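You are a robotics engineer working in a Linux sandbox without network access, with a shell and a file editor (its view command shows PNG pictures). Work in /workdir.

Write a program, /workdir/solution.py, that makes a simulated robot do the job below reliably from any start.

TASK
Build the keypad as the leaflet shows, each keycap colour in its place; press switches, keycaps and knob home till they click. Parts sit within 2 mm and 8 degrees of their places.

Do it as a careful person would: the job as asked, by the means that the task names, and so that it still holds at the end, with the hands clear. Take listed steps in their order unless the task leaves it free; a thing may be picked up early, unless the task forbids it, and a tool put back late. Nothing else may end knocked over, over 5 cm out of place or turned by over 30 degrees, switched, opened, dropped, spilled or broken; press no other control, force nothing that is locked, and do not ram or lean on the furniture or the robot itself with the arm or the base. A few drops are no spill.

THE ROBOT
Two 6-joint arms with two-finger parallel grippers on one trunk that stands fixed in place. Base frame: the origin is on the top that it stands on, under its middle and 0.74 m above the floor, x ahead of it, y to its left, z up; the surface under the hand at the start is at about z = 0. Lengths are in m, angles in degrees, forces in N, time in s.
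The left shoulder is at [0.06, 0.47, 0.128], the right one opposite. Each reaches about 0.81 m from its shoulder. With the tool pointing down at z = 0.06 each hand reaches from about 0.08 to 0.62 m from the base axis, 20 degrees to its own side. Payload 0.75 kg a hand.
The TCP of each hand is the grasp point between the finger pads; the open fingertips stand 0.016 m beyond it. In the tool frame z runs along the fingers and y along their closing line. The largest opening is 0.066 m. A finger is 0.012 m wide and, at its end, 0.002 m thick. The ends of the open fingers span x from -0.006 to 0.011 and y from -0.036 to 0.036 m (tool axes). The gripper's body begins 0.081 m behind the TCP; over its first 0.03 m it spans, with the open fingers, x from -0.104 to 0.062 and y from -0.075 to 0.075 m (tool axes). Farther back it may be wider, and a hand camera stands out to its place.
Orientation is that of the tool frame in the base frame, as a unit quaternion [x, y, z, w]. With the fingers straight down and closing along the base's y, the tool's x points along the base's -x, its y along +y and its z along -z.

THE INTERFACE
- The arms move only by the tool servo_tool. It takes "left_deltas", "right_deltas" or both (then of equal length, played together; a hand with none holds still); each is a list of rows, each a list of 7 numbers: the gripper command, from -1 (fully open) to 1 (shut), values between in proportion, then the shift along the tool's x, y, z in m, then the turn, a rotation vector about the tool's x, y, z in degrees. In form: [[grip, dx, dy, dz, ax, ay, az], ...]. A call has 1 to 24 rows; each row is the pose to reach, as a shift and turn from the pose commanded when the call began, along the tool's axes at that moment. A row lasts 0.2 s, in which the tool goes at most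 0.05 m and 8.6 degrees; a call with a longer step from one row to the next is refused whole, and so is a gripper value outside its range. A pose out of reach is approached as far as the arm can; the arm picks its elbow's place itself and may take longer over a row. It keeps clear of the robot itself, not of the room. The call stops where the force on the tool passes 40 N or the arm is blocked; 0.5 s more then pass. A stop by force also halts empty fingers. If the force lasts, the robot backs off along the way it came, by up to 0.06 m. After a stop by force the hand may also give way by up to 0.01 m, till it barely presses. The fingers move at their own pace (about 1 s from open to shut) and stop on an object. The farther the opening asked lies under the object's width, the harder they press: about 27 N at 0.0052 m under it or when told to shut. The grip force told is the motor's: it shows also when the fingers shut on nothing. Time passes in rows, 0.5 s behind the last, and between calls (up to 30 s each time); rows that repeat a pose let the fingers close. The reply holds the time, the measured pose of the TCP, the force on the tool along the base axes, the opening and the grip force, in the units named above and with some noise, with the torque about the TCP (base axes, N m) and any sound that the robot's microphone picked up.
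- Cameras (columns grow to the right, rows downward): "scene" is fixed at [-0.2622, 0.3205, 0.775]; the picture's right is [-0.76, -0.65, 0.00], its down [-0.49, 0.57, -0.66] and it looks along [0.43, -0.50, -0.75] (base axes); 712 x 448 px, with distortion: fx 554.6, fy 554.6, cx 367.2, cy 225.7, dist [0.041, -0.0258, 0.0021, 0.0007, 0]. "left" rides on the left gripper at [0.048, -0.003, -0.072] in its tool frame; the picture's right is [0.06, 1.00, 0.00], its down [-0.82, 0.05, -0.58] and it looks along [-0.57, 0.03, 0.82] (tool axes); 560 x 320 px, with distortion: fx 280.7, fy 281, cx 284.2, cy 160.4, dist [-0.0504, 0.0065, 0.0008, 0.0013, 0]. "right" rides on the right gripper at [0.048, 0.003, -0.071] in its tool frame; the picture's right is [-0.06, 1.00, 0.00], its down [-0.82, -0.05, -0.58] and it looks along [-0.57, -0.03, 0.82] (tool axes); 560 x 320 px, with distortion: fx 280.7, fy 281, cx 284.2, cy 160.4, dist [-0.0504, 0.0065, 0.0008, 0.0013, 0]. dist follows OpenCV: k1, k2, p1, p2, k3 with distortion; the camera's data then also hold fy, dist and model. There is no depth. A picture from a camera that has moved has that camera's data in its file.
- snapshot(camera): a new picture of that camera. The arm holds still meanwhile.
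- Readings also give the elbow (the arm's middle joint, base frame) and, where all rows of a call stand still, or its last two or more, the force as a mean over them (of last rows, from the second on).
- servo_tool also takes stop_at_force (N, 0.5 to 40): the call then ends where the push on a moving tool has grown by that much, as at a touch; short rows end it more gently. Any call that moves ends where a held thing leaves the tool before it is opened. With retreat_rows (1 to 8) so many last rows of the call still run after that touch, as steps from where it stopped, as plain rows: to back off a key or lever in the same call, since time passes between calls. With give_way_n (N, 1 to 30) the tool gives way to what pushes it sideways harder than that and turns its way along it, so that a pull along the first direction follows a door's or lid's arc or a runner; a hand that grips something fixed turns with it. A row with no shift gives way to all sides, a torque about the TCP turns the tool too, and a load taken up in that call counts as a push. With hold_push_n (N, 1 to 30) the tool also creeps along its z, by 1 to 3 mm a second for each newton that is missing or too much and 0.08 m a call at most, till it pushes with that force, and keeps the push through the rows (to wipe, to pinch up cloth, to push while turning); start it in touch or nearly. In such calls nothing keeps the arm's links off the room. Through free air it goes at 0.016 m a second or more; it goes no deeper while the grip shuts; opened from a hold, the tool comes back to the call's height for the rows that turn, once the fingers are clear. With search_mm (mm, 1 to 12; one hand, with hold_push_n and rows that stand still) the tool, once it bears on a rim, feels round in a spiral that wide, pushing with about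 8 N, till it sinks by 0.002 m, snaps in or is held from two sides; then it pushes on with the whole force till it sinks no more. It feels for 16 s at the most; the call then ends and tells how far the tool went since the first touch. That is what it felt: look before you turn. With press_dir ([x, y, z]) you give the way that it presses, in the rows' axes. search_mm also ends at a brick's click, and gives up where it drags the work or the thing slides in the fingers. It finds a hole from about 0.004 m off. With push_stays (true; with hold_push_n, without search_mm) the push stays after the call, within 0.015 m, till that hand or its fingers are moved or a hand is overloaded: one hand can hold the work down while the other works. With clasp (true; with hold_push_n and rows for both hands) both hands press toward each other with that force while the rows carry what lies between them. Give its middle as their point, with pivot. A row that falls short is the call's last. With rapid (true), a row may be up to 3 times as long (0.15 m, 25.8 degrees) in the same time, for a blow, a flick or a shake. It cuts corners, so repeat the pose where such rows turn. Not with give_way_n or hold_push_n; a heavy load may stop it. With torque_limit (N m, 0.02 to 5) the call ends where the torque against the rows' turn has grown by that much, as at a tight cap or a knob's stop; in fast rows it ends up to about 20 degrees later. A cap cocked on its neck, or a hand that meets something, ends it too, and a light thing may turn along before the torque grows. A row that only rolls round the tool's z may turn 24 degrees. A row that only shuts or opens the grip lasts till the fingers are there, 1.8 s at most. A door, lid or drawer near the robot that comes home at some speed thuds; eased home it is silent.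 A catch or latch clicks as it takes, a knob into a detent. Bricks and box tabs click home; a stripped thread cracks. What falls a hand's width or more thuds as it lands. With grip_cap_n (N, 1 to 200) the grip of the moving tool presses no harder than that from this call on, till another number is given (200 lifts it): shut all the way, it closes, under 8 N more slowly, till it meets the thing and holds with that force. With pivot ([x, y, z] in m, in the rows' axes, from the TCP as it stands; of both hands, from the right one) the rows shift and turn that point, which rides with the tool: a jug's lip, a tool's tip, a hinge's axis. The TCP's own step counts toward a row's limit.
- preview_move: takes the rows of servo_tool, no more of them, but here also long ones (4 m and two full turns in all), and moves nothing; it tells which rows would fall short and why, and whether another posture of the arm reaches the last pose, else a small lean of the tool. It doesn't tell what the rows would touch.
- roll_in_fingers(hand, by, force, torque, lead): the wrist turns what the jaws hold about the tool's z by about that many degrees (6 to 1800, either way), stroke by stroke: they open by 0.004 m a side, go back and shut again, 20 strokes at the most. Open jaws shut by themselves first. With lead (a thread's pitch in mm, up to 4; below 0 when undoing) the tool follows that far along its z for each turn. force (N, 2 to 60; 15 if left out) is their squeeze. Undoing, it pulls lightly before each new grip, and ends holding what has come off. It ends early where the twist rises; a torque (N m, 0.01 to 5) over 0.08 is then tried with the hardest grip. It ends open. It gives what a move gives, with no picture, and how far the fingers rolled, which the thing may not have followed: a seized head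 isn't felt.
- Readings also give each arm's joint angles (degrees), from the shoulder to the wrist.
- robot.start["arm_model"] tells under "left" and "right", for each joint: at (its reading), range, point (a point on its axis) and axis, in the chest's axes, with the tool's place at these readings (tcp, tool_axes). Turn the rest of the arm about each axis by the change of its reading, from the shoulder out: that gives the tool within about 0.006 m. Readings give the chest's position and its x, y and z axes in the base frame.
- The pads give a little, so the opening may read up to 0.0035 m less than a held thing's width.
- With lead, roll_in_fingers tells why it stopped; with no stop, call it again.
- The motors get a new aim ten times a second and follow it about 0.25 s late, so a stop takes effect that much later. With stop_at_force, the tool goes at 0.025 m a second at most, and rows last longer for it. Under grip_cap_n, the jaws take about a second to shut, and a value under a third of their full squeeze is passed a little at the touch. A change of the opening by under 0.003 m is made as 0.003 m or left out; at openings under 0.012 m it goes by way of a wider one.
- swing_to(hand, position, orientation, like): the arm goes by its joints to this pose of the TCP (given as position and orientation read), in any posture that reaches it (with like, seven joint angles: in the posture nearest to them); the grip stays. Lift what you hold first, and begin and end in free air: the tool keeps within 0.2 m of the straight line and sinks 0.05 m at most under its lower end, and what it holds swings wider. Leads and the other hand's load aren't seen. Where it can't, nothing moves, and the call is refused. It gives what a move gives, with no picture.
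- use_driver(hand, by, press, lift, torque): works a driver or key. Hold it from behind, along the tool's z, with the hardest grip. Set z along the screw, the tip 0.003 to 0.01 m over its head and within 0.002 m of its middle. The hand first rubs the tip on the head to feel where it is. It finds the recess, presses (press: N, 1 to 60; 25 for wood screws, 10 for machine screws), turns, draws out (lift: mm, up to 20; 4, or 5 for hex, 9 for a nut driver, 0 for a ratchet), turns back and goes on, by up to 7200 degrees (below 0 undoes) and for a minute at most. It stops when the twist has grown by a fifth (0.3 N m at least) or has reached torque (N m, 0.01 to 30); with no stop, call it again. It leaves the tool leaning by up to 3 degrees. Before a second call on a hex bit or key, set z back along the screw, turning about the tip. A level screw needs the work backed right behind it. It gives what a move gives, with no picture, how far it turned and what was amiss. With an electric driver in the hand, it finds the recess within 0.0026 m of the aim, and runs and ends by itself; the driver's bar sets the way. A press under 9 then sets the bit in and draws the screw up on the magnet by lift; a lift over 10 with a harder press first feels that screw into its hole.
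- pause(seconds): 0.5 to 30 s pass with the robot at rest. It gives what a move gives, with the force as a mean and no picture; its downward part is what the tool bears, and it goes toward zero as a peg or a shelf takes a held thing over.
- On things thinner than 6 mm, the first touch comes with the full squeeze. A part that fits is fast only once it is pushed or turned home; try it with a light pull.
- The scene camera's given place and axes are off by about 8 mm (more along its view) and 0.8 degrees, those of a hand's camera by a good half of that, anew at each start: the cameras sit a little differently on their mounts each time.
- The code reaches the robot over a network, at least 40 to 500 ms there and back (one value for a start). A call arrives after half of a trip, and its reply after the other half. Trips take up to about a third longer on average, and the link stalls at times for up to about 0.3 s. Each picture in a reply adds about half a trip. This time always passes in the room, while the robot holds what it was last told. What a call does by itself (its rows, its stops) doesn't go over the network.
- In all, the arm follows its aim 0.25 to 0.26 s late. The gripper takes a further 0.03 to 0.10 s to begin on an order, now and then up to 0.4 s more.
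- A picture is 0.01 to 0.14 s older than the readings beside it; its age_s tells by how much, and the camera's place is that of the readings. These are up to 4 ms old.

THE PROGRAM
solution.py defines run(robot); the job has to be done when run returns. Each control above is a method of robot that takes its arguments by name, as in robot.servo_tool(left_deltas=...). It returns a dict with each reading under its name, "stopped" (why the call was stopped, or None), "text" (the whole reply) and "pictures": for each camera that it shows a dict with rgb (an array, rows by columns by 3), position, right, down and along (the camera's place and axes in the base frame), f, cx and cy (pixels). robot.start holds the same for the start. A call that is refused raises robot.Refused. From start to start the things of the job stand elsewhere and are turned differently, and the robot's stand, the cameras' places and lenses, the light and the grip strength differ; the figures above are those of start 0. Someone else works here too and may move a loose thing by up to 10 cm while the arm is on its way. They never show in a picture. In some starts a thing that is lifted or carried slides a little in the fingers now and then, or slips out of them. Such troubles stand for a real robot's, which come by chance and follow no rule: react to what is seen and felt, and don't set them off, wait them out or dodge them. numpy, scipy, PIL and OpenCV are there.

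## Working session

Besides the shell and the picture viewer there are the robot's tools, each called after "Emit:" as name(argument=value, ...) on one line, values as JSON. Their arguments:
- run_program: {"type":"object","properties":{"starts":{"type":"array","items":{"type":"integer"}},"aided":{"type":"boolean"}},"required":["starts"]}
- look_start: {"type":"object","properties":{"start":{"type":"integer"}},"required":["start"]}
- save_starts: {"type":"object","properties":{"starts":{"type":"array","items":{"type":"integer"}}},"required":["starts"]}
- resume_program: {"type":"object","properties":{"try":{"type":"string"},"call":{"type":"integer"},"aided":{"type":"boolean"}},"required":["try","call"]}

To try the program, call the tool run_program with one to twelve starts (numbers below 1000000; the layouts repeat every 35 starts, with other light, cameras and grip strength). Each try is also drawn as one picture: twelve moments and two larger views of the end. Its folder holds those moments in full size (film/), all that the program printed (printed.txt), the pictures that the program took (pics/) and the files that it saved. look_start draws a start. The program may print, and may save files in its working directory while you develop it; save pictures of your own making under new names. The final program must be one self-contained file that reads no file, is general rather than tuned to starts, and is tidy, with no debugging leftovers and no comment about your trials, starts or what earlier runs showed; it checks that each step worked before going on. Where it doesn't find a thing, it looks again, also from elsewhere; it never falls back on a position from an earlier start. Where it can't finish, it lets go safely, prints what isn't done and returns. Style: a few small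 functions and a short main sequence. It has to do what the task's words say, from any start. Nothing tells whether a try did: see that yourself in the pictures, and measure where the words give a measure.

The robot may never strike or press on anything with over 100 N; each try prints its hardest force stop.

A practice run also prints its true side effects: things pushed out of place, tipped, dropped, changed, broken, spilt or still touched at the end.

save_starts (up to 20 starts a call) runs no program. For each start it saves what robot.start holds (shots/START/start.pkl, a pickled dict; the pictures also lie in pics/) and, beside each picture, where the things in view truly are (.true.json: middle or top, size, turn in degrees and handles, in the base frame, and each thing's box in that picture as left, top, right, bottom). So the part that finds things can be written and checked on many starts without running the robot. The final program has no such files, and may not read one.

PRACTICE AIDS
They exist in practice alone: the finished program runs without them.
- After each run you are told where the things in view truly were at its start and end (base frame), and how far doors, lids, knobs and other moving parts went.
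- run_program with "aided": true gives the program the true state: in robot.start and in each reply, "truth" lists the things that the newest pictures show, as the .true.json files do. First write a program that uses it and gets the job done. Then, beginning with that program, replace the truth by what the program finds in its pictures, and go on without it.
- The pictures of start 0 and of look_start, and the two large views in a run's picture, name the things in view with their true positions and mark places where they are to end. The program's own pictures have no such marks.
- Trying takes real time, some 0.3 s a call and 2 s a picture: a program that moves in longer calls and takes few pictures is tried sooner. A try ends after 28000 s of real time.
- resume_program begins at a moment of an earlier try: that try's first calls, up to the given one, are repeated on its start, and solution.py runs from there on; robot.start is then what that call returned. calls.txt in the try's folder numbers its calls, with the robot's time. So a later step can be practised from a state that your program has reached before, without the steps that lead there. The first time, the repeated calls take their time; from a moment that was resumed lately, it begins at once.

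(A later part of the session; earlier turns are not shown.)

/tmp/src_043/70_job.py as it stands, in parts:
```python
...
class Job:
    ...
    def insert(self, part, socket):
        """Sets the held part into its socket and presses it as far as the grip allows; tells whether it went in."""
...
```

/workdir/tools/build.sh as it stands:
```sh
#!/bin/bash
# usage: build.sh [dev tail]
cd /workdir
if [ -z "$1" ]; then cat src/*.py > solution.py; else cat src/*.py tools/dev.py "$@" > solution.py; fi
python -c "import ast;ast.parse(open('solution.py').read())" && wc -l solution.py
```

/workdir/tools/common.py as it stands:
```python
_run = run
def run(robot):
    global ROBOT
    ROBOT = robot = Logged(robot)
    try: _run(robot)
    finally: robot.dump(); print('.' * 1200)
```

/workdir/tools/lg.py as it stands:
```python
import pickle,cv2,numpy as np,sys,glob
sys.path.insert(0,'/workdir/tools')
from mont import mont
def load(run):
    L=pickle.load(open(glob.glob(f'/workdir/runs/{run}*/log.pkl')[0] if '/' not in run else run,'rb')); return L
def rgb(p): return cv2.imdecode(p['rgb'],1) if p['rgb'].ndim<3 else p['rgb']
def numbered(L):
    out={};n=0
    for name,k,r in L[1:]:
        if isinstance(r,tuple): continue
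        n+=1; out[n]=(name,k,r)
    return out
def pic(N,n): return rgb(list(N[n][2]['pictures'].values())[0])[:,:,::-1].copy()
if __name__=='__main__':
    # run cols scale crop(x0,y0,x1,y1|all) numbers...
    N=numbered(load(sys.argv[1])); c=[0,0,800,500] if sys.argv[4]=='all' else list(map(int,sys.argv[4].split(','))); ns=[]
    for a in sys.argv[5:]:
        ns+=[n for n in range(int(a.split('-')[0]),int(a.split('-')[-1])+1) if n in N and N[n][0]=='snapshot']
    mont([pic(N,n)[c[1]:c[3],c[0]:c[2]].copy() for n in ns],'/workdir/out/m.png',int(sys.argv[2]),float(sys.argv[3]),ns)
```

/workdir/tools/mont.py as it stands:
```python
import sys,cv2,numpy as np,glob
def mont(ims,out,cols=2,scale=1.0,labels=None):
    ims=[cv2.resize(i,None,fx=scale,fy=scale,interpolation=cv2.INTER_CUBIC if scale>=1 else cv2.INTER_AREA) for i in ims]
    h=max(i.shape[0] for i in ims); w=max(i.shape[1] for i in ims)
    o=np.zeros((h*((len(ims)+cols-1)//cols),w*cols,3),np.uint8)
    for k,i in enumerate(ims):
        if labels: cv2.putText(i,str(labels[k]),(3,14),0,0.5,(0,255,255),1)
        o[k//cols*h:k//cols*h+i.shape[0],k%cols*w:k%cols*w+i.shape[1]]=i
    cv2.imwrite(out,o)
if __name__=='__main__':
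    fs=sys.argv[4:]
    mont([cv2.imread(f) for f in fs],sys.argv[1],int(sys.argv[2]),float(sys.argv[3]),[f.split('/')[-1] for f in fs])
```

View /workdir/out/m.png

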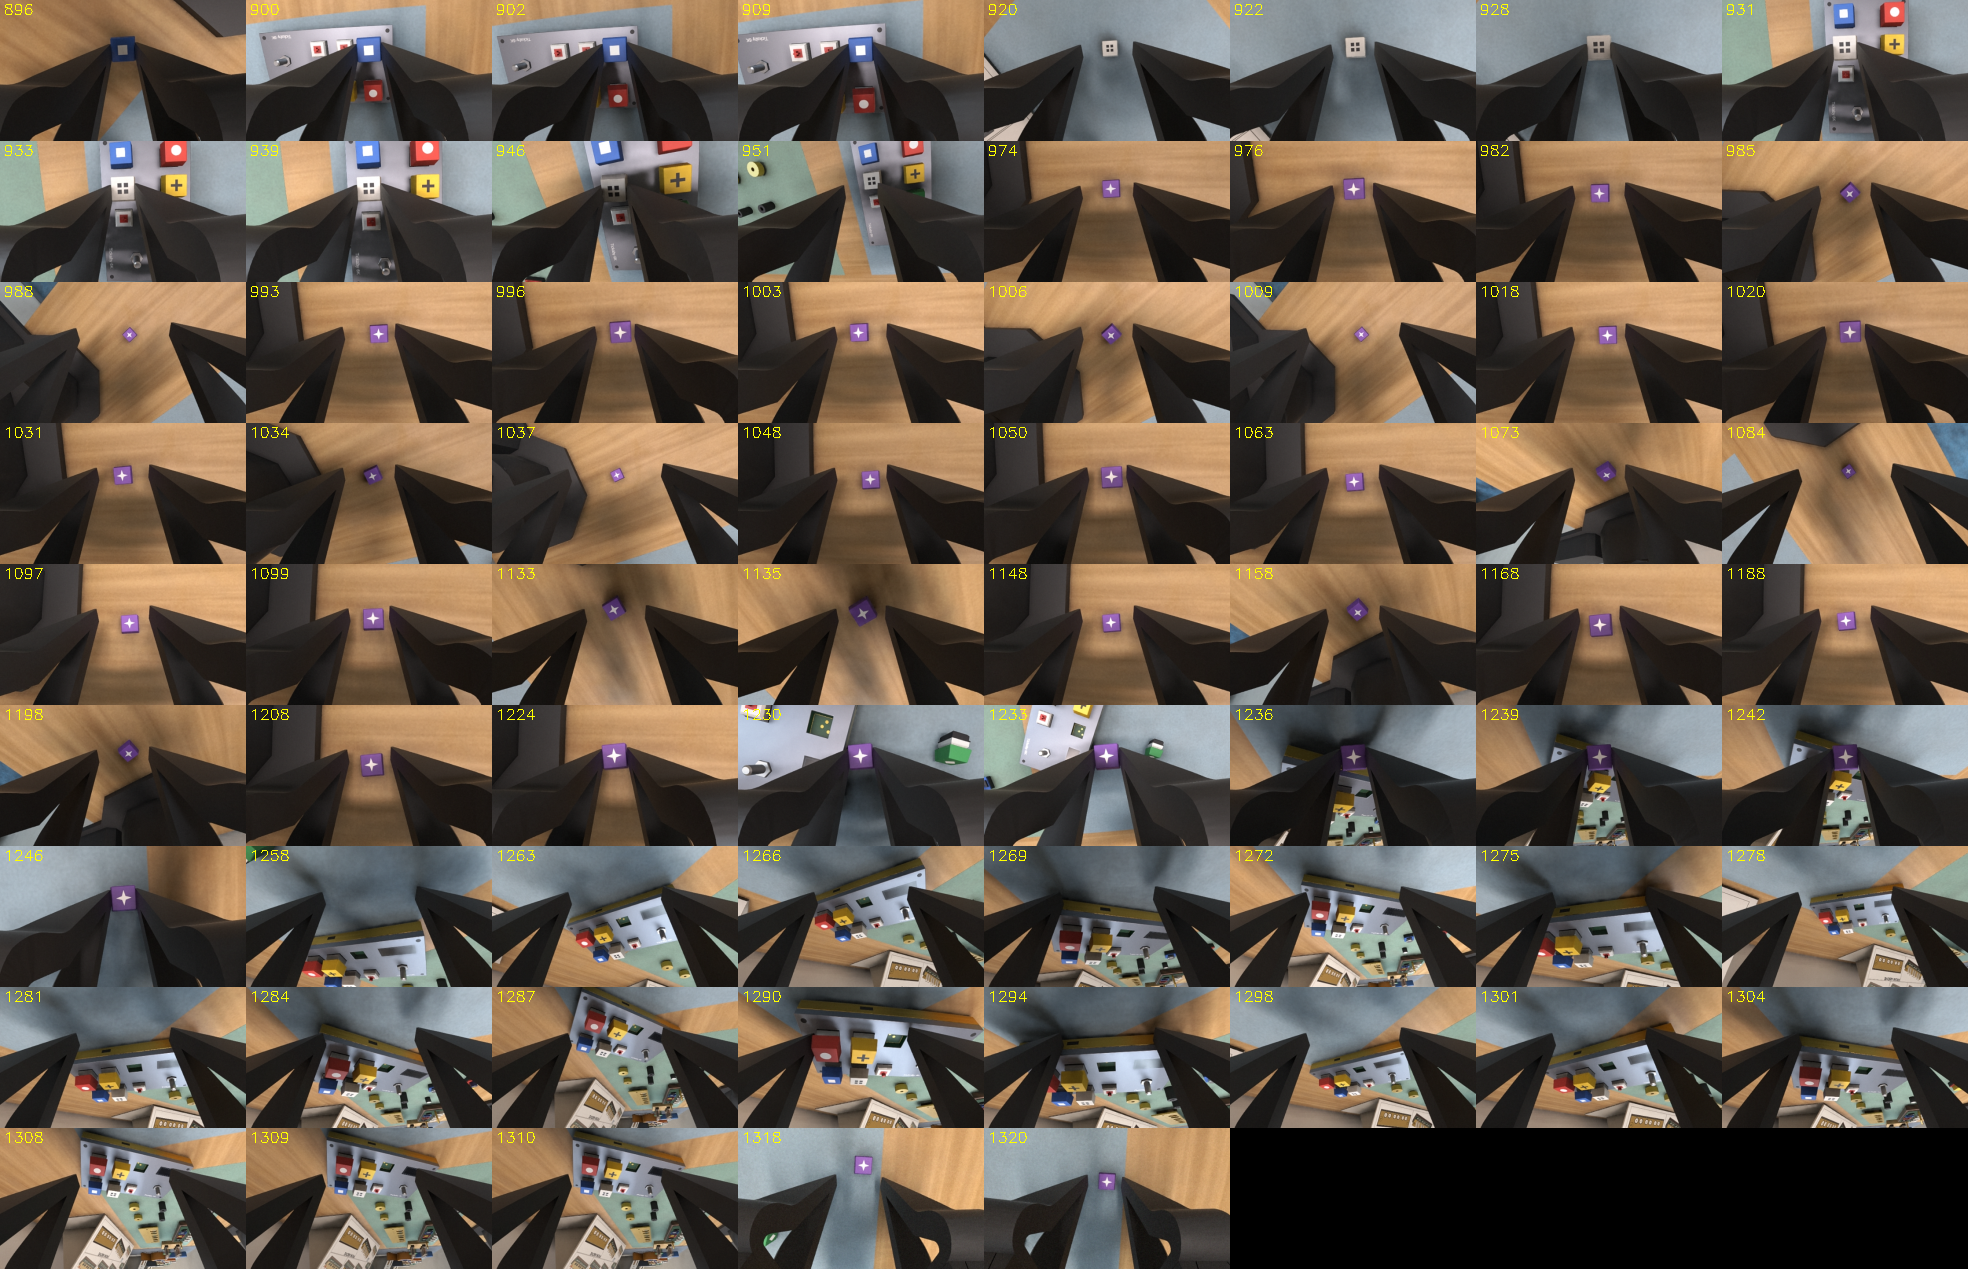

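```bash
cd /workdir && tools/build.sh tools/common.py && sed -n 880,925p runs/045_start181/calls.txt | tr '\n' ';'; cat tools/sum.py tools/calls.py; ls runs/045_start181/film
```

```text
2164 solution.py
880 1433.4 s servo_tool;881 1435.1 s servo_tool;882 1436.7 s servo_tool;883 1438.2 s servo_tool;884 1439.6 s servo_tool;885 1439.9 s snapshot;886 1441.5 s servo_tool;887 1442.7 s servo_tool;888 1444.4 s servo_tool;889 1444.7 s snapshot;890 1446.5 s servo_tool;891 1450.0 s servo_tool;892 1452.4 s servo_tool;893 1454.0 s servo_tool;894 1455.6 s servo_tool;895 1457.2 s servo_tool;896 1459.2 s servo_tool;897 1460.8 s servo_tool;898 1463.0 s servo_tool;899 1465.0 s servo_tool;900 1470.3 s servo_tool;901 1472.0 s servo_tool;902 1474.2 s servo_tool;903 1477.0 s servo_tool;904 1478.4 s servo_tool;905 1480.0 s servo_tool;906 1481.5 s servo_tool;907 1483.4 s servo_tool;908 1484.7 s swing_to;909 1485.1 s preview_move;910 1490.7 s servo_tool;911 1494.1 s servo_tool;912 1494.4 s snapshot;913 1496.2 s servo_tool;914 1496.5 s snapshot;915 1498.3 s servo_tool;916 1500.7 s servo_tool;917 1501.8 s swing_to;918 1502.1 s preview_move;919 1504.0 s servo_tool;920 1504.4 s snapshot;921 1504.9 s preview_move;922 1507.9 s servo_tool;923 1508.2 s snapshot;924 1509.2 s preview_move;925 1511.5 s servo_tool;# compact summary of runs
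import sys,glob,re
for run in sys.argv[1:]:
  for d in sorted(glob.glob(f'/workdir/runs/{run}*') if '_' not in run else glob.glob(f'/workdir/runs/{run}')):
    out=[];cur=''
    for l in open(d+'/printed.txt'):
        w=l.split()
        if len(w)<3 or not w[0].isdigit():
            if l.strip('.\n '): out.append(cur); cur=''; out.append(l.strip()[:150])
            continue
        k=w[2]
        if k=='PLAN':
            m=re.search(r'PLAN (.*) (right|left) (\S+) (\S+) (\S+)',l); cur+=' <%s %s%s%d%s'%(w[0],m[1][:3],'' if m[2]=='right' else 'L',float(m[3]),'' if m[5]=='None' else '>')
        elif k=='line': cur+="'"
        elif k=='down': cur+='d'
        elif k=='pressed': cur+='p'
        elif k=='tapped': cur+='T'
        elif k=='pulled': cur+='U'
        elif k=='SLID': cur+='s'
        elif k=='SEATED': cur+='=%s'%w[-1]
        elif k=='study': cur+='o' if w[3]!='None' else 'x'
        elif k=='hold' and w[3]=='None': cur+='?'
        elif k=='SOCKET': cur+='S'
        elif k=='DROP': cur+=' DROP@%s'%w[0]
        elif k=='stance': cur+='e'
        elif k=='found': cur+='+'
        elif k.isupper(): cur+=' %s(%s@%s)'%(k,' '.join(w[3:5]),w[0])
    print(d.split('/')[-1],' '.join(out),cur)
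import sys; sys.path.insert(0,'/workdir/tools')
from lg import *
N=numbered(load(sys.argv[1]))
skip = ('time_s', 'left_', 'right_', 'chest', 'left joints', 'right joints', 'hardest press', 'stops so far')
side='right'
for a in sys.argv[2:]:
  if a=='stops': ns=[n for n in N if N[n][2].get('stopped') or 'thud' in N[n][2]['text'] or 'out of reach' in N[n][2]['text'] and N[n][0]!='preview_move']
  else: ns=range(int(a.split('-')[0]),int(a.split('-')[-1])+1)
  for n in ns:
    if n not in N: continue
    name,k,r=N[n]
    side='left' if 'left_deltas' in k or k.get('hand')=='left' or k.get('camera')=='left' else 'right'
    if name=='snapshot': print(n,'snapshot',r['text'] if r['text']!='taken' else ''); continue
    print(n,name[:5],side[0],len(k.get(side+'_deltas',[])),r.get('time_s'),r.get(side+'_position'),r.get(side+'_gripper_width'),r.get(side+'_finger_force'),r.get(side+'_wrist_force'),' | '.join(l for l in r['text'].split('\n') if l and not l.startswith(skip))[:260])
00_0s.png
01_49s.png
02_134s.png
03_210s.png
04_330s.png
05_505s.png
06_769s.png
07_950s.png
08_1172s.png
09_1444s.png
10_1879s.png
11_2254s.png
```

Emit:
run_program(starts=[181,216,251,179])

```text
start 181: the program ran to its end; ended at 1613 s after 963 calls; force stops 1, the hardest at 40 N; side effects: none; picture: runs/046_start181/film.png
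truly, at the start (base frame, m): keypad case middle [0.374, 0.036, 0.016], turned 178.0 degrees; key switch middle [0.175, -0.205, 0.008], turned -177.0 degrees; red keycap middle [0.333, -0.422, 0.005], turned 144.0 degrees; key switch middle [0.216, -0.094, 0.008], turned -8.0 degrees; yellow keycap middle [0.33, -0.236, 0.005], turned -22.0 degrees; key switch middle [0.261, -0.127, 0.008], turned 159.0 degrees; green keycap middle [0.291, -0.337, 0.005], turned -22.0 degrees; key switch middle [0.323, -0.046, 0.008], turned -23.0 degrees; blue keycap middle [0.218, -0.487, 0.005], turned 40.0 degrees; key switch middle [0.345, -0.101, 0.008], turned -102.0 degrees; white keycap middle [0.351, -0.332, 0.005], turned 140.0 degrees; key switch middle [0.188, -0.059, 0.008], turned 42.0 degrees; purple keycap middle [0.094, -0.278, 0.005], turned -178.0 degrees; volume knob middle [0.292, -0.174, 0.008], turned -109.0 degrees; keypad leaflet middle [0.577, -0.251, 0.133], turned -94.0 degrees; red power module middle [0.273, 0.21, 0.008], turned -96.0 degrees
truly, at the end (base frame, m): keypad case middle [0.373, 0.031, 0.016], turned 175.0 degrees; key switch middle [0.371, 0.052, 0.021], turned -4.0 degrees; red keycap middle [0.417, 0.007, 0.03], turned -4.0 degrees; yellow keycap middle [0.392, 0.01, 0.03], turned 85.0 degrees; key switch middle [0.396, 0.049, 0.021], turned -5.0 degrees; green keycap middle [0.367, 0.012, 0.03], turned 85.0 degrees; blue keycap middle [0.421, 0.047, 0.031], turned -95.0 degrees; key switch middle [0.42, 0.047, 0.021], turned 85.0 degrees; white keycap middle [0.396, 0.049, 0.03], turned -97.0 degrees; key switch middle [0.367, 0.012, 0.021], turned -95.0 degrees; purple keycap middle [0.371, 0.052, 0.03], turned 175.0 degrees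; volume knob middle [0.332, 0.045, 0.029], turned 52.0 degrees; clock base middle [0.303, 0.46, 0.024], turned -90.0 degrees; gold cover plate middle [0.423, 0.46, 0.014], turned -88.0 degrees; cover rest middle [0.423, 0.46, 0.006], turned -90.0 degrees; round buzzer middle [0.333, 0.285, 0.006], turned -90.0 degrees
2]
 922 1546.8 down [-6.11 -1.31 32.14] [ 4.4 11.7  9.4] 0 True
 925 1550.6 hold 0.78 [-1.29  0.06 -0.01] rpy [ 0.01 -0.05  0.03] 24.80
 925 1550.6 case [378.71  31.91  -0.14] rpy [ -0.1   -0.05 175.06]
 927 1555.1 line [ 0.18  1.4  -0.3 ]
 929 1558.3 line [0.08 0.28 0.61]
 931 1561.1 hold 0.91 [-1.2   0.06  0.05] rpy [ 0.02 -0.3   0.04] 24.80
 931 1561.1 case [378.65  31.81  -0.14] rpy [ -0.1   -0.05 175.07]
 931 1561.1 down [-1.19 -0.04 27.37] [-3.7 -8.   0.2] 0 True
 932 1564.0   push 8 [4.5 8.8 8.8] True
 933 1566.0   push 13 [ 5.9  9.9 13.6] True
 934 1567.8   push 18 [ 4.9  6.2 11.7] True
 935 1569.6 pressed 0
 936 1569.6 SLID 0.78 [-3.59 -0.05  6.31] rpy [-0.02 -0.07 -0.18]
 936 1569.6 hold 0.78 [-3.59 -0.05  6.31] rpy [-0.02 -0.07 -0.18] 24.40
 936 1569.6 case [378.56  31.71  -0.14] rpy [ -0.1   -0.05 175.16]
 936 1569.6 after [ 0.12 -0.25 22.66] True
 939 1574.5 first 0
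 940 1574.5 case [378.59  31.62  -0.14] rpy [ -0.1   -0.06 175.11]
 943 1581.2 line [ 0.03 -1.08 -0.65]
 945 1585.1 line [-0.28 -0.64 -0.53]
 947 1589.7   push 8 [-3.7 -9.4  7.5] True
 948 1591.5   push 13 [ 4.7  5.4 13.5] True
 949 1593.3   push 18 [ 1.4 -0.6 14.5] True
 950 1595.1   push 23 [11.9 20.2 24.3] True
 951 1597.1 tapped 1 [-1.36  0.63 -1.54] rpy [ 1.41 -1.14  1.33]
 954 1601.0 SEATED knob 1
................................................................................................................................................................................................................................................................................................................................................................................................................................................................................................................................................................................................................................................................................................................................................................................................................................................................................................................................................................................................................................................................................................................................................................................................................................................

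start 216: the program ran to its end; ended at 1424 s after 975 calls; force stops 1, the hardest at 40 N; side effects: none; picture: runs/046_start216/film.png
truly, at the start (base frame, m): keypad case middle [0.374, 0.036, 0.016], turned 178.0 degrees; key switch middle [0.175, -0.205, 0.008], turned -177.0 degrees; red keycap middle [0.333, -0.422, 0.005], turned 144.0 degrees; key switch middle [0.216, -0.094, 0.008], turned -8.0 degrees; yellow keycap middle [0.33, -0.236, 0.005], turned -22.0 degrees; key switch middle [0.261, -0.127, 0.008], turned 159.0 degrees; green keycap middle [0.291, -0.337, 0.005], turned -22.0 degrees; key switch middle [0.323, -0.046, 0.008], turned -23.0 degrees; blue keycap middle [0.218, -0.487, 0.005], turned 40.0 degrees; key switch middle [0.345, -0.101, 0.008], turned -102.0 degrees; white keycap middle [0.351, -0.332, 0.005], turned 140.0 degrees; key switch middle [0.188, -0.059, 0.008], turned 42.0 degrees; purple keycap middle [0.094, -0.278, 0.005], turned -178.0 degrees; volume knob middle [0.292, -0.174, 0.008], turned -109.0 degrees; gold cover plate middle [0.423, 0.46, 0.014], turned -88.0 degrees; cover rest middle [0.423, 0.46, 0.006], turned -90.0 degrees
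truly, at the end (base frame, m): keypad case middle [0.372, 0.033, 0.016], turned 176.0 degrees; key switch middle [0.417, 0.01, 0.021], turned -4.0 degrees; red keycap middle [0.417, 0.01, 0.03], turned -3.0 degrees; key switch middle [0.392, 0.011, 0.021], turned 176.0 degrees; yellow keycap middle [0.392, 0.011, 0.03], turned 86.0 degrees; green keycap middle [0.367, 0.013, 0.03], turned 86.0 degrees; key switch middle [0.395, 0.051, 0.021], turned -4.0 degrees; blue keycap middle [0.42, 0.05, 0.03], turned -92.0 degrees; key switch middle [0.367, 0.013, 0.021], turned 86.0 degrees; white keycap middle [0.395, 0.051, 0.03], turned -95.0 degrees; key switch middle [0.42, 0.05, 0.021], turned 86.0 degrees; purple keycap middle [0.37, 0.053, 0.03], turned -4.0 degrees; volume knob middle [0.331, 0.045, 0.029], turned 55.0 degrees; black sleeve middle [0.388, 0.285, 0.01], turned 90.0 degrees; brass thumb nut middle [0.445, 0.28, 0.007], turned -90.0 degrees; black sleeve middle [0.388, 0.23, 0.01], turned 90.0 degrees
1] 0 True
 930 1359.2   push 8 [10.7 17.9 12.4] True
 931 1360.8   push 13 [ 9.4 10.1 12.5] True
 932 1362.3 pressed 1
 935 1366.3 first 1
 935 1366.3 SEATED purple keycap 1
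 935 1366.3 PLAN knob right -8.00 0.59 None 0.00
 939 1373.8 confirm 0.80 [-0.79  0.94 -0.11] knob
 941 1375.7 confirm 0.71 [-0.24  0.03 -0.09] knob
 943 1379.9 line [ 1.2  -0.43 -0.41]
 945 1383.3 grasp [ 0.15 -0.74  0.03] rpy [0.35 0.03 0.03] 25.30
 947 1384.8 hold 0.81 [-0.37  0.02  0.12] rpy [-0.04  0.01  0.  ] 25.30
 951 1392.2 hold 0.91 [-0.27  0.    0.  ] rpy [-0.01 -0.1   0.  ] 25.30
 951 1392.2 case [378.27  34.79  -0.03] rpy [ -0.06  -0.05 176.35]
 953 1394.3 hold 0.88 [-0.21  0.   -0.08] rpy [ 0.01 -0.17  0.  ] 24.80
 953 1394.3 case [378.3   34.67  -0.03] rpy [ -0.06  -0.05 176.32]
 955 1397.8 line [ 0.11 -0.43  1.63]
 957 1400.5 hold 0.87 [-0.16  0.02 -0.19] rpy [ 0.03 -0.22  0.  ] 24.80
 957 1400.5 case [378.17  34.45  -0.03] rpy [ -0.06  -0.05 176.32]
 957 1400.5 down [ 0.07 -0.22 24.06] [ -6.4 -16.1  -0.2] 0 True
 958 1402.7   push 8 [4.4 6.4 9.2] True
 959 1404.4   push 13 [ 9.3 15.8 16.5] True
 960 1405.8   push 18 [ 8.6 12.9 18.1] True
 961 1407.3   push 23 [ 6.8 11.3 19.6] True
 962 1408.9   push 28 [-0.2 -1.2 16.9] True
 963 1410.5 pressed 1
 966 1414.1 first 1
 966 1414.1 SEATED knob 1
................................................................................................................................................................................................................................................................................................................................................................................................................................................................................................................................................................................................................................................................................................................................................................................................................................................................................................................................................................................................................................................................................................................................................................................................................................................

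start 251: the program ran to its end; ended at 1522 s after 954 calls; force stops 0; side effects: none; picture: runs/046_start251/film.png
truly, at the start (base frame, m): keypad case middle [0.374, 0.036, 0.016], turned 178.0 degrees; key switch middle [0.175, -0.205, 0.008], turned -177.0 degrees; red keycap middle [0.333, -0.422, 0.005], turned 144.0 degrees; key switch middle [0.216, -0.094, 0.008], turned -8.0 degrees; yellow keycap middle [0.33, -0.236, 0.005], turned -22.0 degrees; key switch middle [0.261, -0.127, 0.008], turned 159.0 degrees; green keycap middle [0.291, -0.337, 0.005], turned -22.0 degrees; key switch middle [0.323, -0.046, 0.008], turned -23.0 degrees; blue keycap middle [0.218, -0.487, 0.005], turned 40.0 degrees; key switch middle [0.345, -0.101, 0.008], turned -102.0 degrees; white keycap middle [0.351, -0.332, 0.005], turned 140.0 degrees; key switch middle [0.188, -0.059, 0.008], turned 42.0 degrees; volume knob middle [0.292, -0.174, 0.008], turned -109.0 degrees; red power module middle [0.273, 0.21, 0.008], turned -96.0 degrees; blue timer module middle [0.333, 0.21, 0.006], turned -82.0 degrees; keypad leaflet middle [0.577, -0.251, 0.133], turned -94.0 degrees
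truly, at the end (base frame, m): keypad case middle [0.354, 0.117, 0.016], turned -174.0 degrees; key switch middle [0.348, 0.136, 0.021], turned 6.0 degrees; red keycap middle [0.402, 0.102, 0.03], turned 7.0 degrees; key switch middle [0.377, 0.099, 0.021], turned -84.0 degrees; yellow keycap middle [0.377, 0.099, 0.03], turned -84.0 degrees; key switch middle [0.397, 0.142, 0.021], turned 6.0 degrees; green keycap middle [0.352, 0.097, 0.03], turned -84.0 degrees; key switch middle [0.352, 0.097, 0.021], turned -174.0 degrees; blue keycap middle [0.397, 0.142, 0.03], turned 96.0 degrees; key switch middle [0.373, 0.139, 0.021], turned 96.0 degrees; white keycap middle [0.373, 0.139, 0.03], turned 96.0 degrees; key switch middle [0.402, 0.102, 0.021], turned 6.0 degrees; purple keycap middle [0.348, 0.136, 0.03], turned -174.0 degrees; volume knob middle [0.311, 0.122, 0.029], turned 134.0 degrees; black sleeve middle [0.388, 0.23, 0.01], turned 90.0 degrees; blue timer module middle [0.333, 0.21, 0.006], turned -82.0 degrees
0.04    0.08 -173.36]
 915 1458.4 SOCKET (np.float64(0.08), np.int64(4), 'knob', array([ 0.07,  0.08,  0.16, -0.48,  0.43,  0.  ])) (np.float64(0.26), np.int64(13), None, array([ -0.47,   1.88,   2.8 , -20.98,  27.27,   0.2 ]))
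 916 1462.6 PLAN knob left -15.00 1.31 None 0.00
 929 1480.8 confirm 0.72 [ 0.59 -4.57 -0.29] knob
 931 1482.9 confirm 0.70 [ 0.31 -0.14  0.11] knob
 933 1487.6 line [-0.05 -0.56  0.74]
 935 1491.0 grasp [ 1.32 -0.36 -0.53] rpy [-0.15  0.58  0.1 ] 25.50
 937 1492.6 hold 0.71 [ 0.07  0.02 -0.25] rpy [ 0.07 -0.29  0.  ] 25.50
 940 1498.7 hold 0.80 [ 0.17 -0.01 -0.51] rpy [ 0.08 -0.39  0.  ] 25.50
 940 1498.7 case [362.34 117.09  -0.1 ] rpy [  -0.04    0.08 -173.25]
 942 1501.0 hold 0.87 [ 0.21 -0.01 -0.58] rpy [ 0.1  -0.44  0.  ] 24.70
 942 1501.0 case [362.6  117.09  -0.1 ] rpy [  -0.04    0.08 -173.3 ]
 944 1505.3 line [-0.53 -0.09 -0.78]
 946 1508.1 SLID 0.78 [-0.47  0.04 -0.08] rpy [-0.05  2.48 -0.03]
 946 1508.1 hold 0.78 [-0.47  0.04 -0.08] rpy [-0.05  2.48 -0.03] 24.70
 946 1508.1 case [362.65 117.1   -0.1 ] rpy [  -0.04    0.08 -173.23]
 946 1508.1 down [-0.15  0.08 25.16] [ 4.5 -7.3  3.4] 0 True
 947 1510.6   push 8 [-0.4  0.7  7.9] True
 948 1512.2   push 13 [ 3.6 -2.5 18.3] True
 949 1513.5 pressed 1
 952 1517.4 first 1
 952 1517.4 SEATED knob 1
................................................................................................................................................................................................................................................................................................................................................................................................................................................................................................................................................................................................................................................................................................................................................................................................................................................................................................................................................................................................................................................................................................................................................................................................................................................

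start 179: the program ran to its end; ended at 814 s after 560 calls; force stops 0; side effects: none; picture: runs/046_start179/film.png
truly, at the start (base frame, m): keypad case middle [0.245, -0.143, 0.016], turned -174.0 degrees; key switch middle [0.145, -0.132, 0.008], turned 104.0 degrees; red keycap middle [0.371, -0.085, 0.005], turned 107.0 degrees; key switch middle [0.442, -0.039, 0.008], turned -109.0 degrees; yellow keycap middle [0.386, -0.3, 0.005], turned 136.0 degrees; key switch middle [0.332, 0.159, 0.008], turned 39.0 degrees; green keycap middle [0.236, -0.267, 0.005], turned 65.0 degrees; key switch middle [0.318, 0.067, 0.008], turned 138.0 degrees; blue keycap middle [0.346, -0.157, 0.005], turned -160.0 degrees; key switch middle [0.178, -0.009, 0.008], turned 60.0 degrees; white keycap middle [0.367, -0.236, 0.005], turned -140.0 degrees; key switch middle [0.256, -0.042, 0.008], turned -96.0 degrees; purple keycap middle [0.445, -0.288, 0.005], turned 18.0 degrees; volume knob middle [0.379, -0.426, 0.008], turned 175.0 degrees; gold cover plate middle [0.423, 0.51, 0.014], turned -88.0 degrees; cover rest middle [0.423, 0.51, 0.006], turned -90.0 degrees
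truly, at the end (base frame, m): keypad case middle [0.245, -0.143, 0.016], turned -174.0 degrees; key switch middle [0.268, -0.161, 0.021], turned 6.0 degrees; red keycap middle [0.293, -0.158, 0.03], turned 96.0 degrees; key switch middle [0.243, -0.164, 0.021], turned 96.0 degrees; yellow keycap middle [0.268, -0.161, 0.03], turned 96.0 degrees; key switch middle [0.239, -0.124, 0.021], turned -173.0 degrees; green keycap middle [0.243, -0.164, 0.03], turned 6.0 degrees; key switch middle [0.289, -0.119, 0.021], turned 6.0 degrees; blue keycap middle [0.289, -0.119, 0.03], turned -83.0 degrees; key switch middle [0.264, -0.121, 0.021], turned 6.0 degrees; white keycap middle [0.264, -0.121, 0.03], turned -175.0 degrees; key switch middle [0.293, -0.158, 0.021], turned -174.0 degrees; purple keycap middle [0.239, -0.124, 0.03], turned -84.0 degrees; volume knob middle [0.202, -0.138, 0.029], turned -141.0 degrees; gold cover plate middle [0.423, 0.51, 0.014], turned -88.0 degrees; cover rest middle [0.423, 0.51, 0.006], turned -90.0 degrees
 0.02 -173.38]
 527  763.5 hold 0.92 [ 0.47  0.03 -0.44] rpy [0.09 0.23 0.01] 25.20
 527  763.5 case [ 245.82 -141.6    -0.35] rpy [  -0.03    0.03 -173.56]
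 529  767.5 line [0.58 0.72 0.07]
 531  771.1 line [-0.16  0.95  0.19]
 533  774.4 line [-1.2  -0.7   0.68]
 535  777.7 line [ 0.41 -0.4  -0.4 ]
 537  780.4 hold 0.81 [ 0.13  0.08 -0.4 ] rpy [0.07 0.33 0.01] 24.80
 537  780.4 case [ 245.82 -141.58   -0.36] rpy [  -0.03    0.03 -173.59]
 537  780.4 down [ 0.24  0.07 26.08] [-2.4 -6.1  3.6] 0 True
 538  782.5   push 8 [-1.8  0.8  9.6] True
 539  784.0   push 13 [-0.2  4.6 11.3] True
 540  785.4   push 18 [ 1.2  8.2 18. ] True
 541  786.9   push 23 [ 1.3  6.6 21.4] True
 542  788.3   push 28 [ 1.4  7.8 22.1] True
 543  789.6 pressed 0
 544  789.6 SLID 0.93 [ 1.04 -0.04  6.09] rpy [0.06 0.74 0.08]
 544  789.6 hold 0.93 [ 1.04 -0.04  6.09] rpy [0.06 0.74 0.08] 24.40
 544  789.6 case [ 245.76 -141.6    -0.36] rpy [  -0.03    0.03 -173.6 ]
 544  789.6 after [ 0.05 -0.05 22.11] True
 547  793.9 first 0
 548  793.9 case [ 245.53 -141.6    -0.36] rpy [  -0.03    0.03 -173.72]
 551  799.2 line [-0.96  0.14 -0.34]
 553  803.3   push 8 [ 3.8  7.4 15.8] True
 554  804.8   push 13 [ 3.8  7.3 17.5] True
 555  805.8 tapped 1 [1.67 0.92 0.57] rpy [ 0.13 -0.22 -0.01]
 558  809.4 SEATED knob 1
................................................................................................................................................................................................................................................................................................................................................................................................................................................................................................................................................................................................................................................................................................................................................................................................................................................................................................................................................................................................................................................................................................................................................................................................................................................
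```

```bash
cd /workdir && python tools/sum.py 046; grep -n "blue" runs/046_start181/printed.txt | head
```

```text
046_start179  oooo+++++++++++++ <71 swi0'''d'''dp=1 <109 swi0'' SLIPPED(switch [@128)S=1 <136 swi-8''''''dp=1 <184 swi-8'''''d''dp=1 <226 swi0'''''''=1 <258 swiL-15ooooo''''d'''''dp=1 <327 red0'''''dp=1 <362 yel0''''=1 <388 gre0'''''dp=1 <419 blu0'''dp=1 <447 whi0'''''''dp=1 <483 pur0'''dp=1 <511 kno0'''''dps'T=1
046_start181  oooo+++++++++++++ <71 swi-15'''d'dp'T=1 <119 swi-8'''''''d''''''d'''dp=1 <185 swi-8'''''d''d''d''''dp=1 <248 swi-22'''d'dp'''T''''U=0 <318 swi-15''d'dp=1 <355 swi-15''''sd ABORT(False@394) <395 swi-3>SS <431 swi-22''''dp=1 <468 red-8''dp=1 <497 yel-8''d'dp=1 <533 gre0''dp=1 <564 blu-22'''d''=1 <599 whi-29''''dp=1 <630 pur-22'''d'dps'''T'''''U <702 pur-11>SS <732 purL-8ooooo'''''''dp=1 <806 kno-8''''d''dps'T'''U <874 kno-5>SS <891 kno-15'''''''d''dps''T=1
046_start216  oooo+++++++++++++ <74 swi-15' SLIPPED(switch [@84)+ <90 swi-15''dp''T=1 <135 swi-8'''dp=1 <164 swi-8' SLIPPED(switch [332.43@175)e RESCUE(switch right@197)'''e RESCUE(switch right@247)'+ <270 swi-8''d''''dp=1 <309 swiL0ooooo BLOCKED(@357) <357 swiL-8''dp=1 <384 swiL-15'''''''dp=1 <420 swi-15''''''dp'''d''''''d'''''d'''''dp'T'U <542 swi-13>SS <580 swi-22'''''''d'''dp'T=1 <644 red-15's'dp'T''''''U <704 red-8>SS <740 red-22''''d'''dp=1 <788 yel-8'''dp=1 <818 gre-8''dp=1 <847 blu-22''''dp=1 <879 whi-29''dp=1 <907 pur-22''dp=1 <935 kno-8''dp=1
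046_start251  ooooooooooooooooooooooooooooooooooo+++++++++++++ <106 swiL0ooooo BLOCKED(@142) <142 swiL-8''dp=1 <170 swiL-8'''dp=1 <198 swiL-8''''dp=1 <241 swiL-29'''''d''d''d'dp=1 <298 swiL-29'' SLIPPED(switch [386.63@317)SS WEDGED((-21, -20)@348) RESCUE(switch left@348)'SSe RESCUE(switch right@400)'+ <426 swiL-8''''''dp=1 <463 swi-35''''d''dp=1 <510 red-35''''d''dp=1 <551 yel0>' <571 yelL-8''''dp=1 <605 gre0>' <626 greL-8'''''d'dp=1 <669 blu0>' <691 bluL-8''''dp=1 <724 whi0>' <745 whiL-8'''=1 <772 pur0> BLOCKED(@780) <780 pur-8>' <801 purL-8'''''dp=1 <836 kno-22''d'd'''d'd'd <899 kno-23>sSS <916 knoL-15''sdp=1
19:  70  112.6 found blue keycap 0.88 [ 224.25 -486.96]
329: 564  930.5 PLAN blue keycap right -22.00 1.78 None 0.00
330: 568  939.1 confirm 0.94 [0.3  0.29 0.14] blue keycap
331: 570  941.9 confirm 0.95 [ 0.17  0.03 -0.04] blue keycap
349: 599  990.9 SEATED blue keycap 1
```

```bash
cd /workdir && sed -n 329,372p runs/046_start181/printed.txt | cut -c1-140; python tools/calls.py 046_start181 584-600 | cut -c1-260; python tools/calls.py 046_start181 stops | cut -c1-330; python - <<'E'
import sys; sys.path.insert(0,'/workdir/tools')
from lg import *
import re
N=numbered(load('046_start181'))
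for n in sorted(N):
    h=re.findall(r'heard: (.*)',N[n][2]['text'])
    if h: print(n,h)
E
```

```text
 564  930.5 PLAN blue keycap right -22.00 1.78 None 0.00
 568  939.1 confirm 0.94 [0.3  0.29 0.14] blue keycap
 570  941.9 confirm 0.95 [ 0.17  0.03 -0.04] blue keycap
 572  946.8 line [-0.28 -1.61 -0.31]
 574  950.5 line [0.15 0.56 0.04]
 576  953.3 grasp [-0.14  0.51 -0.38] rpy [-0.04  0.15  0.16] 16.60
 578  954.9 hold 0.91 [-1.21  0.   -0.27] rpy [ 0.07 -0.01  0.67] 16.60
 582  962.3 hold 0.98 [-1.03  0.01 -0.42] rpy [0.17 0.34 0.69] 16.60
 582  962.3 case [378.12  32.82  -0.13] rpy [ -0.1   -0.04 175.66]
 584  965.0 hold 0.98 [-1.    0.02 -0.51] rpy [0.25 0.54 0.66] 16.30
 584  965.0 case [378.08  32.82  -0.13] rpy [ -0.1   -0.04 175.52]
 586  969.0 line [ 0.59 -0.01  1.7 ]
 588  971.8 hold 1.00 [-1.    0.02 -0.58] rpy [0.32 0.65 0.64] 16.30
 588  971.8 case [378.16  32.94  -0.13] rpy [ -0.1   -0.04 175.62]
 588  971.8 down [-0.91  0.83 28.09] [2.9 2.8 3.2] 0 True
 591  975.1 hold 0.99 [-1.    0.02 -0.6 ] rpy [0.38 0.74 0.61] 16.30
 591  975.1 case [378.2   32.89  -0.13] rpy [ -0.1   -0.04 175.59]
 593  980.1 line [ 0.95  0.05 -1.95]
 595  983.9 line [ 0.21 -0.01  0.25]
 599  990.9 first 1
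 599  990.9 SEATED blue keycap 1
 599  990.9 PLAN white keycap right -29.00 2.25 None 0.00
 603  998.9 confirm 0.94 [ 2.25  0.7  -0.41] white keycap
 605 1001.2 confirm 0.94 [-0.07  0.03 -0.14] white keycap
 607 1005.9 line [-0.24 -0.67 -1.87]
 609 1010.0 line [ 0.01 -0.06 -0.46]
 611 1012.8 grasp [ 0.23 -0.02  0.14] rpy [-0.09 -0.08 -0.07] 17.00
 613 1014.3 hold 0.97 [-1.35 -0.13 -0.29] rpy [ 0.03 -0.62  0.5 ] 17.00
 616 1020.6 hold 0.99 [-1.25 -0.12 -0.36] rpy [ 0.07 -0.75  0.63] 17.00
 616 1020.6 case [378.15  32.68  -0.12] rpy [ -0.1   -0.04 175.71]
 618 1022.9 hold 1.00 [-1.22 -0.12 -0.36] rpy [ 0.1  -0.8   0.68] 16.30
 618 1022.9 case [378.27  32.96  -0.12] rpy [ -0.1   -0.05 175.51]
 620 1027.3 line [-1.26  0.18 -1.89]
 622 1031.1 line [-0.19  0.64  1.4 ]
 624 1033.9 hold 1.00 [-1.2  -0.1  -0.39] rpy [ 0.11 -0.84  0.65] 16.30
 624 1033.9 case [378.23  32.98  -0.11] rpy [ -0.1   -0.05 175.56]
 624 1033.9 down [-0.18 -0.48 26.47] [ -6.5 -14.4   3.8] 0 True
 625 1037.0   push 8 [ 2.1 -3.4 10.9] True
 626 1038.9   push 13 [17.3 22.7 15.9] True
 627 1040.7 pressed 1
 630 1044.6 first 1
 630 1044.6 SEATED white keycap 1
 630 1044.6 PLAN purple keycap right -22.00 1.89 None 0.00
 634 1054.3 confirm 1.00 [-0.74 -0.88 -0.92] purple keycap
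584 snapshot 
585 servo r 3 967.2 [0.4208, 0.032, 0.0512] 0.0163 24.1 [-15.5, -19.0, -1.2] 
586 servo r 5 969.0 [0.4227, 0.0323, 0.0498] 0.0163 23.9 [-4.1, -5.2, -1.3] 
587 servo r 10 971.8 [0.4225, 0.0326, 0.0458] 0.0163 24.1 [2.9, 2.8, 3.2] 
588 snapshot 
589 servo r 1 973.5 [0.4225, 0.0326, 0.0459] 0.0163 23.7 [2.1, 2.2, 0.5] 
590 servo r 4 975.1 [0.4221, 0.0308, 0.0493] 0.0163 24.3 [1.8, 1.9, -3.2] 
591 snapshot 
592 servo r 4 977.5 [0.4219, 0.0314, 0.0569] 0.0163 23.8 [-8.0, -10.4, -3.8] 
593 servo r 9 980.1 [0.4227, 0.0321, 0.0463] 0.0163 24.1 [-0.8, -2.9, 2.1] 
594 servo r 4 981.7 [0.4215, 0.0314, 0.0554] 0.0163 23.4 [10.0, 11.0, -3.2] 
595 servo r 7 983.9 [0.4219, 0.032, 0.0485] 0.0163 23.4 [-2.4, -4.2, 3.1] 
596 servo r 10 986.6 [0.4221, 0.0325, 0.0441] 0.0163 23.7 [0.5, -1.1, 5.7] heard: snap
597 servo r 2 987.8 [0.4221, 0.0325, 0.0441] 0.0163 23.9 [-0.1, 0.5, -2.1] 
598 servo r 1 989.1 [0.4221, 0.0324, 0.0443] 0.0233 0.0 [-1.6, -2.7, -3.3] 
599 servo r 5 990.9 [0.4227, 0.0323, 0.0712] 0.0233 0.1 [0.5, 0.2, -6.9] 
600 previ r 14 None None None None None every row is in reach
284 servo r 5 486.2 [0.4216, 0.0381, 0.035] 0.0144 27.2 [0.1, -0.5, -0.4] stopped in row 4 (right hand): the force on the tool passed its limit at 40 N (the readings are from after the stop); the commanded pose is now the measured one
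317 servo r 13 549.8 [0.4236, 0.0374, 0.049] 0.0 5.8 [4.5, 5.7, 2.0] stopped in row 7 (right hand): the held thing left the tool; the commanded pose is now the measured one
115 ['snap']
181 ['snap']
244 ['snap']
351 ['snap']
464 ['snap']
493 ['snap']
529 ['snap']
557 ['snap']
596 ['snap']
626 ['snap']
802 ['snap']
950 ['snap']
```

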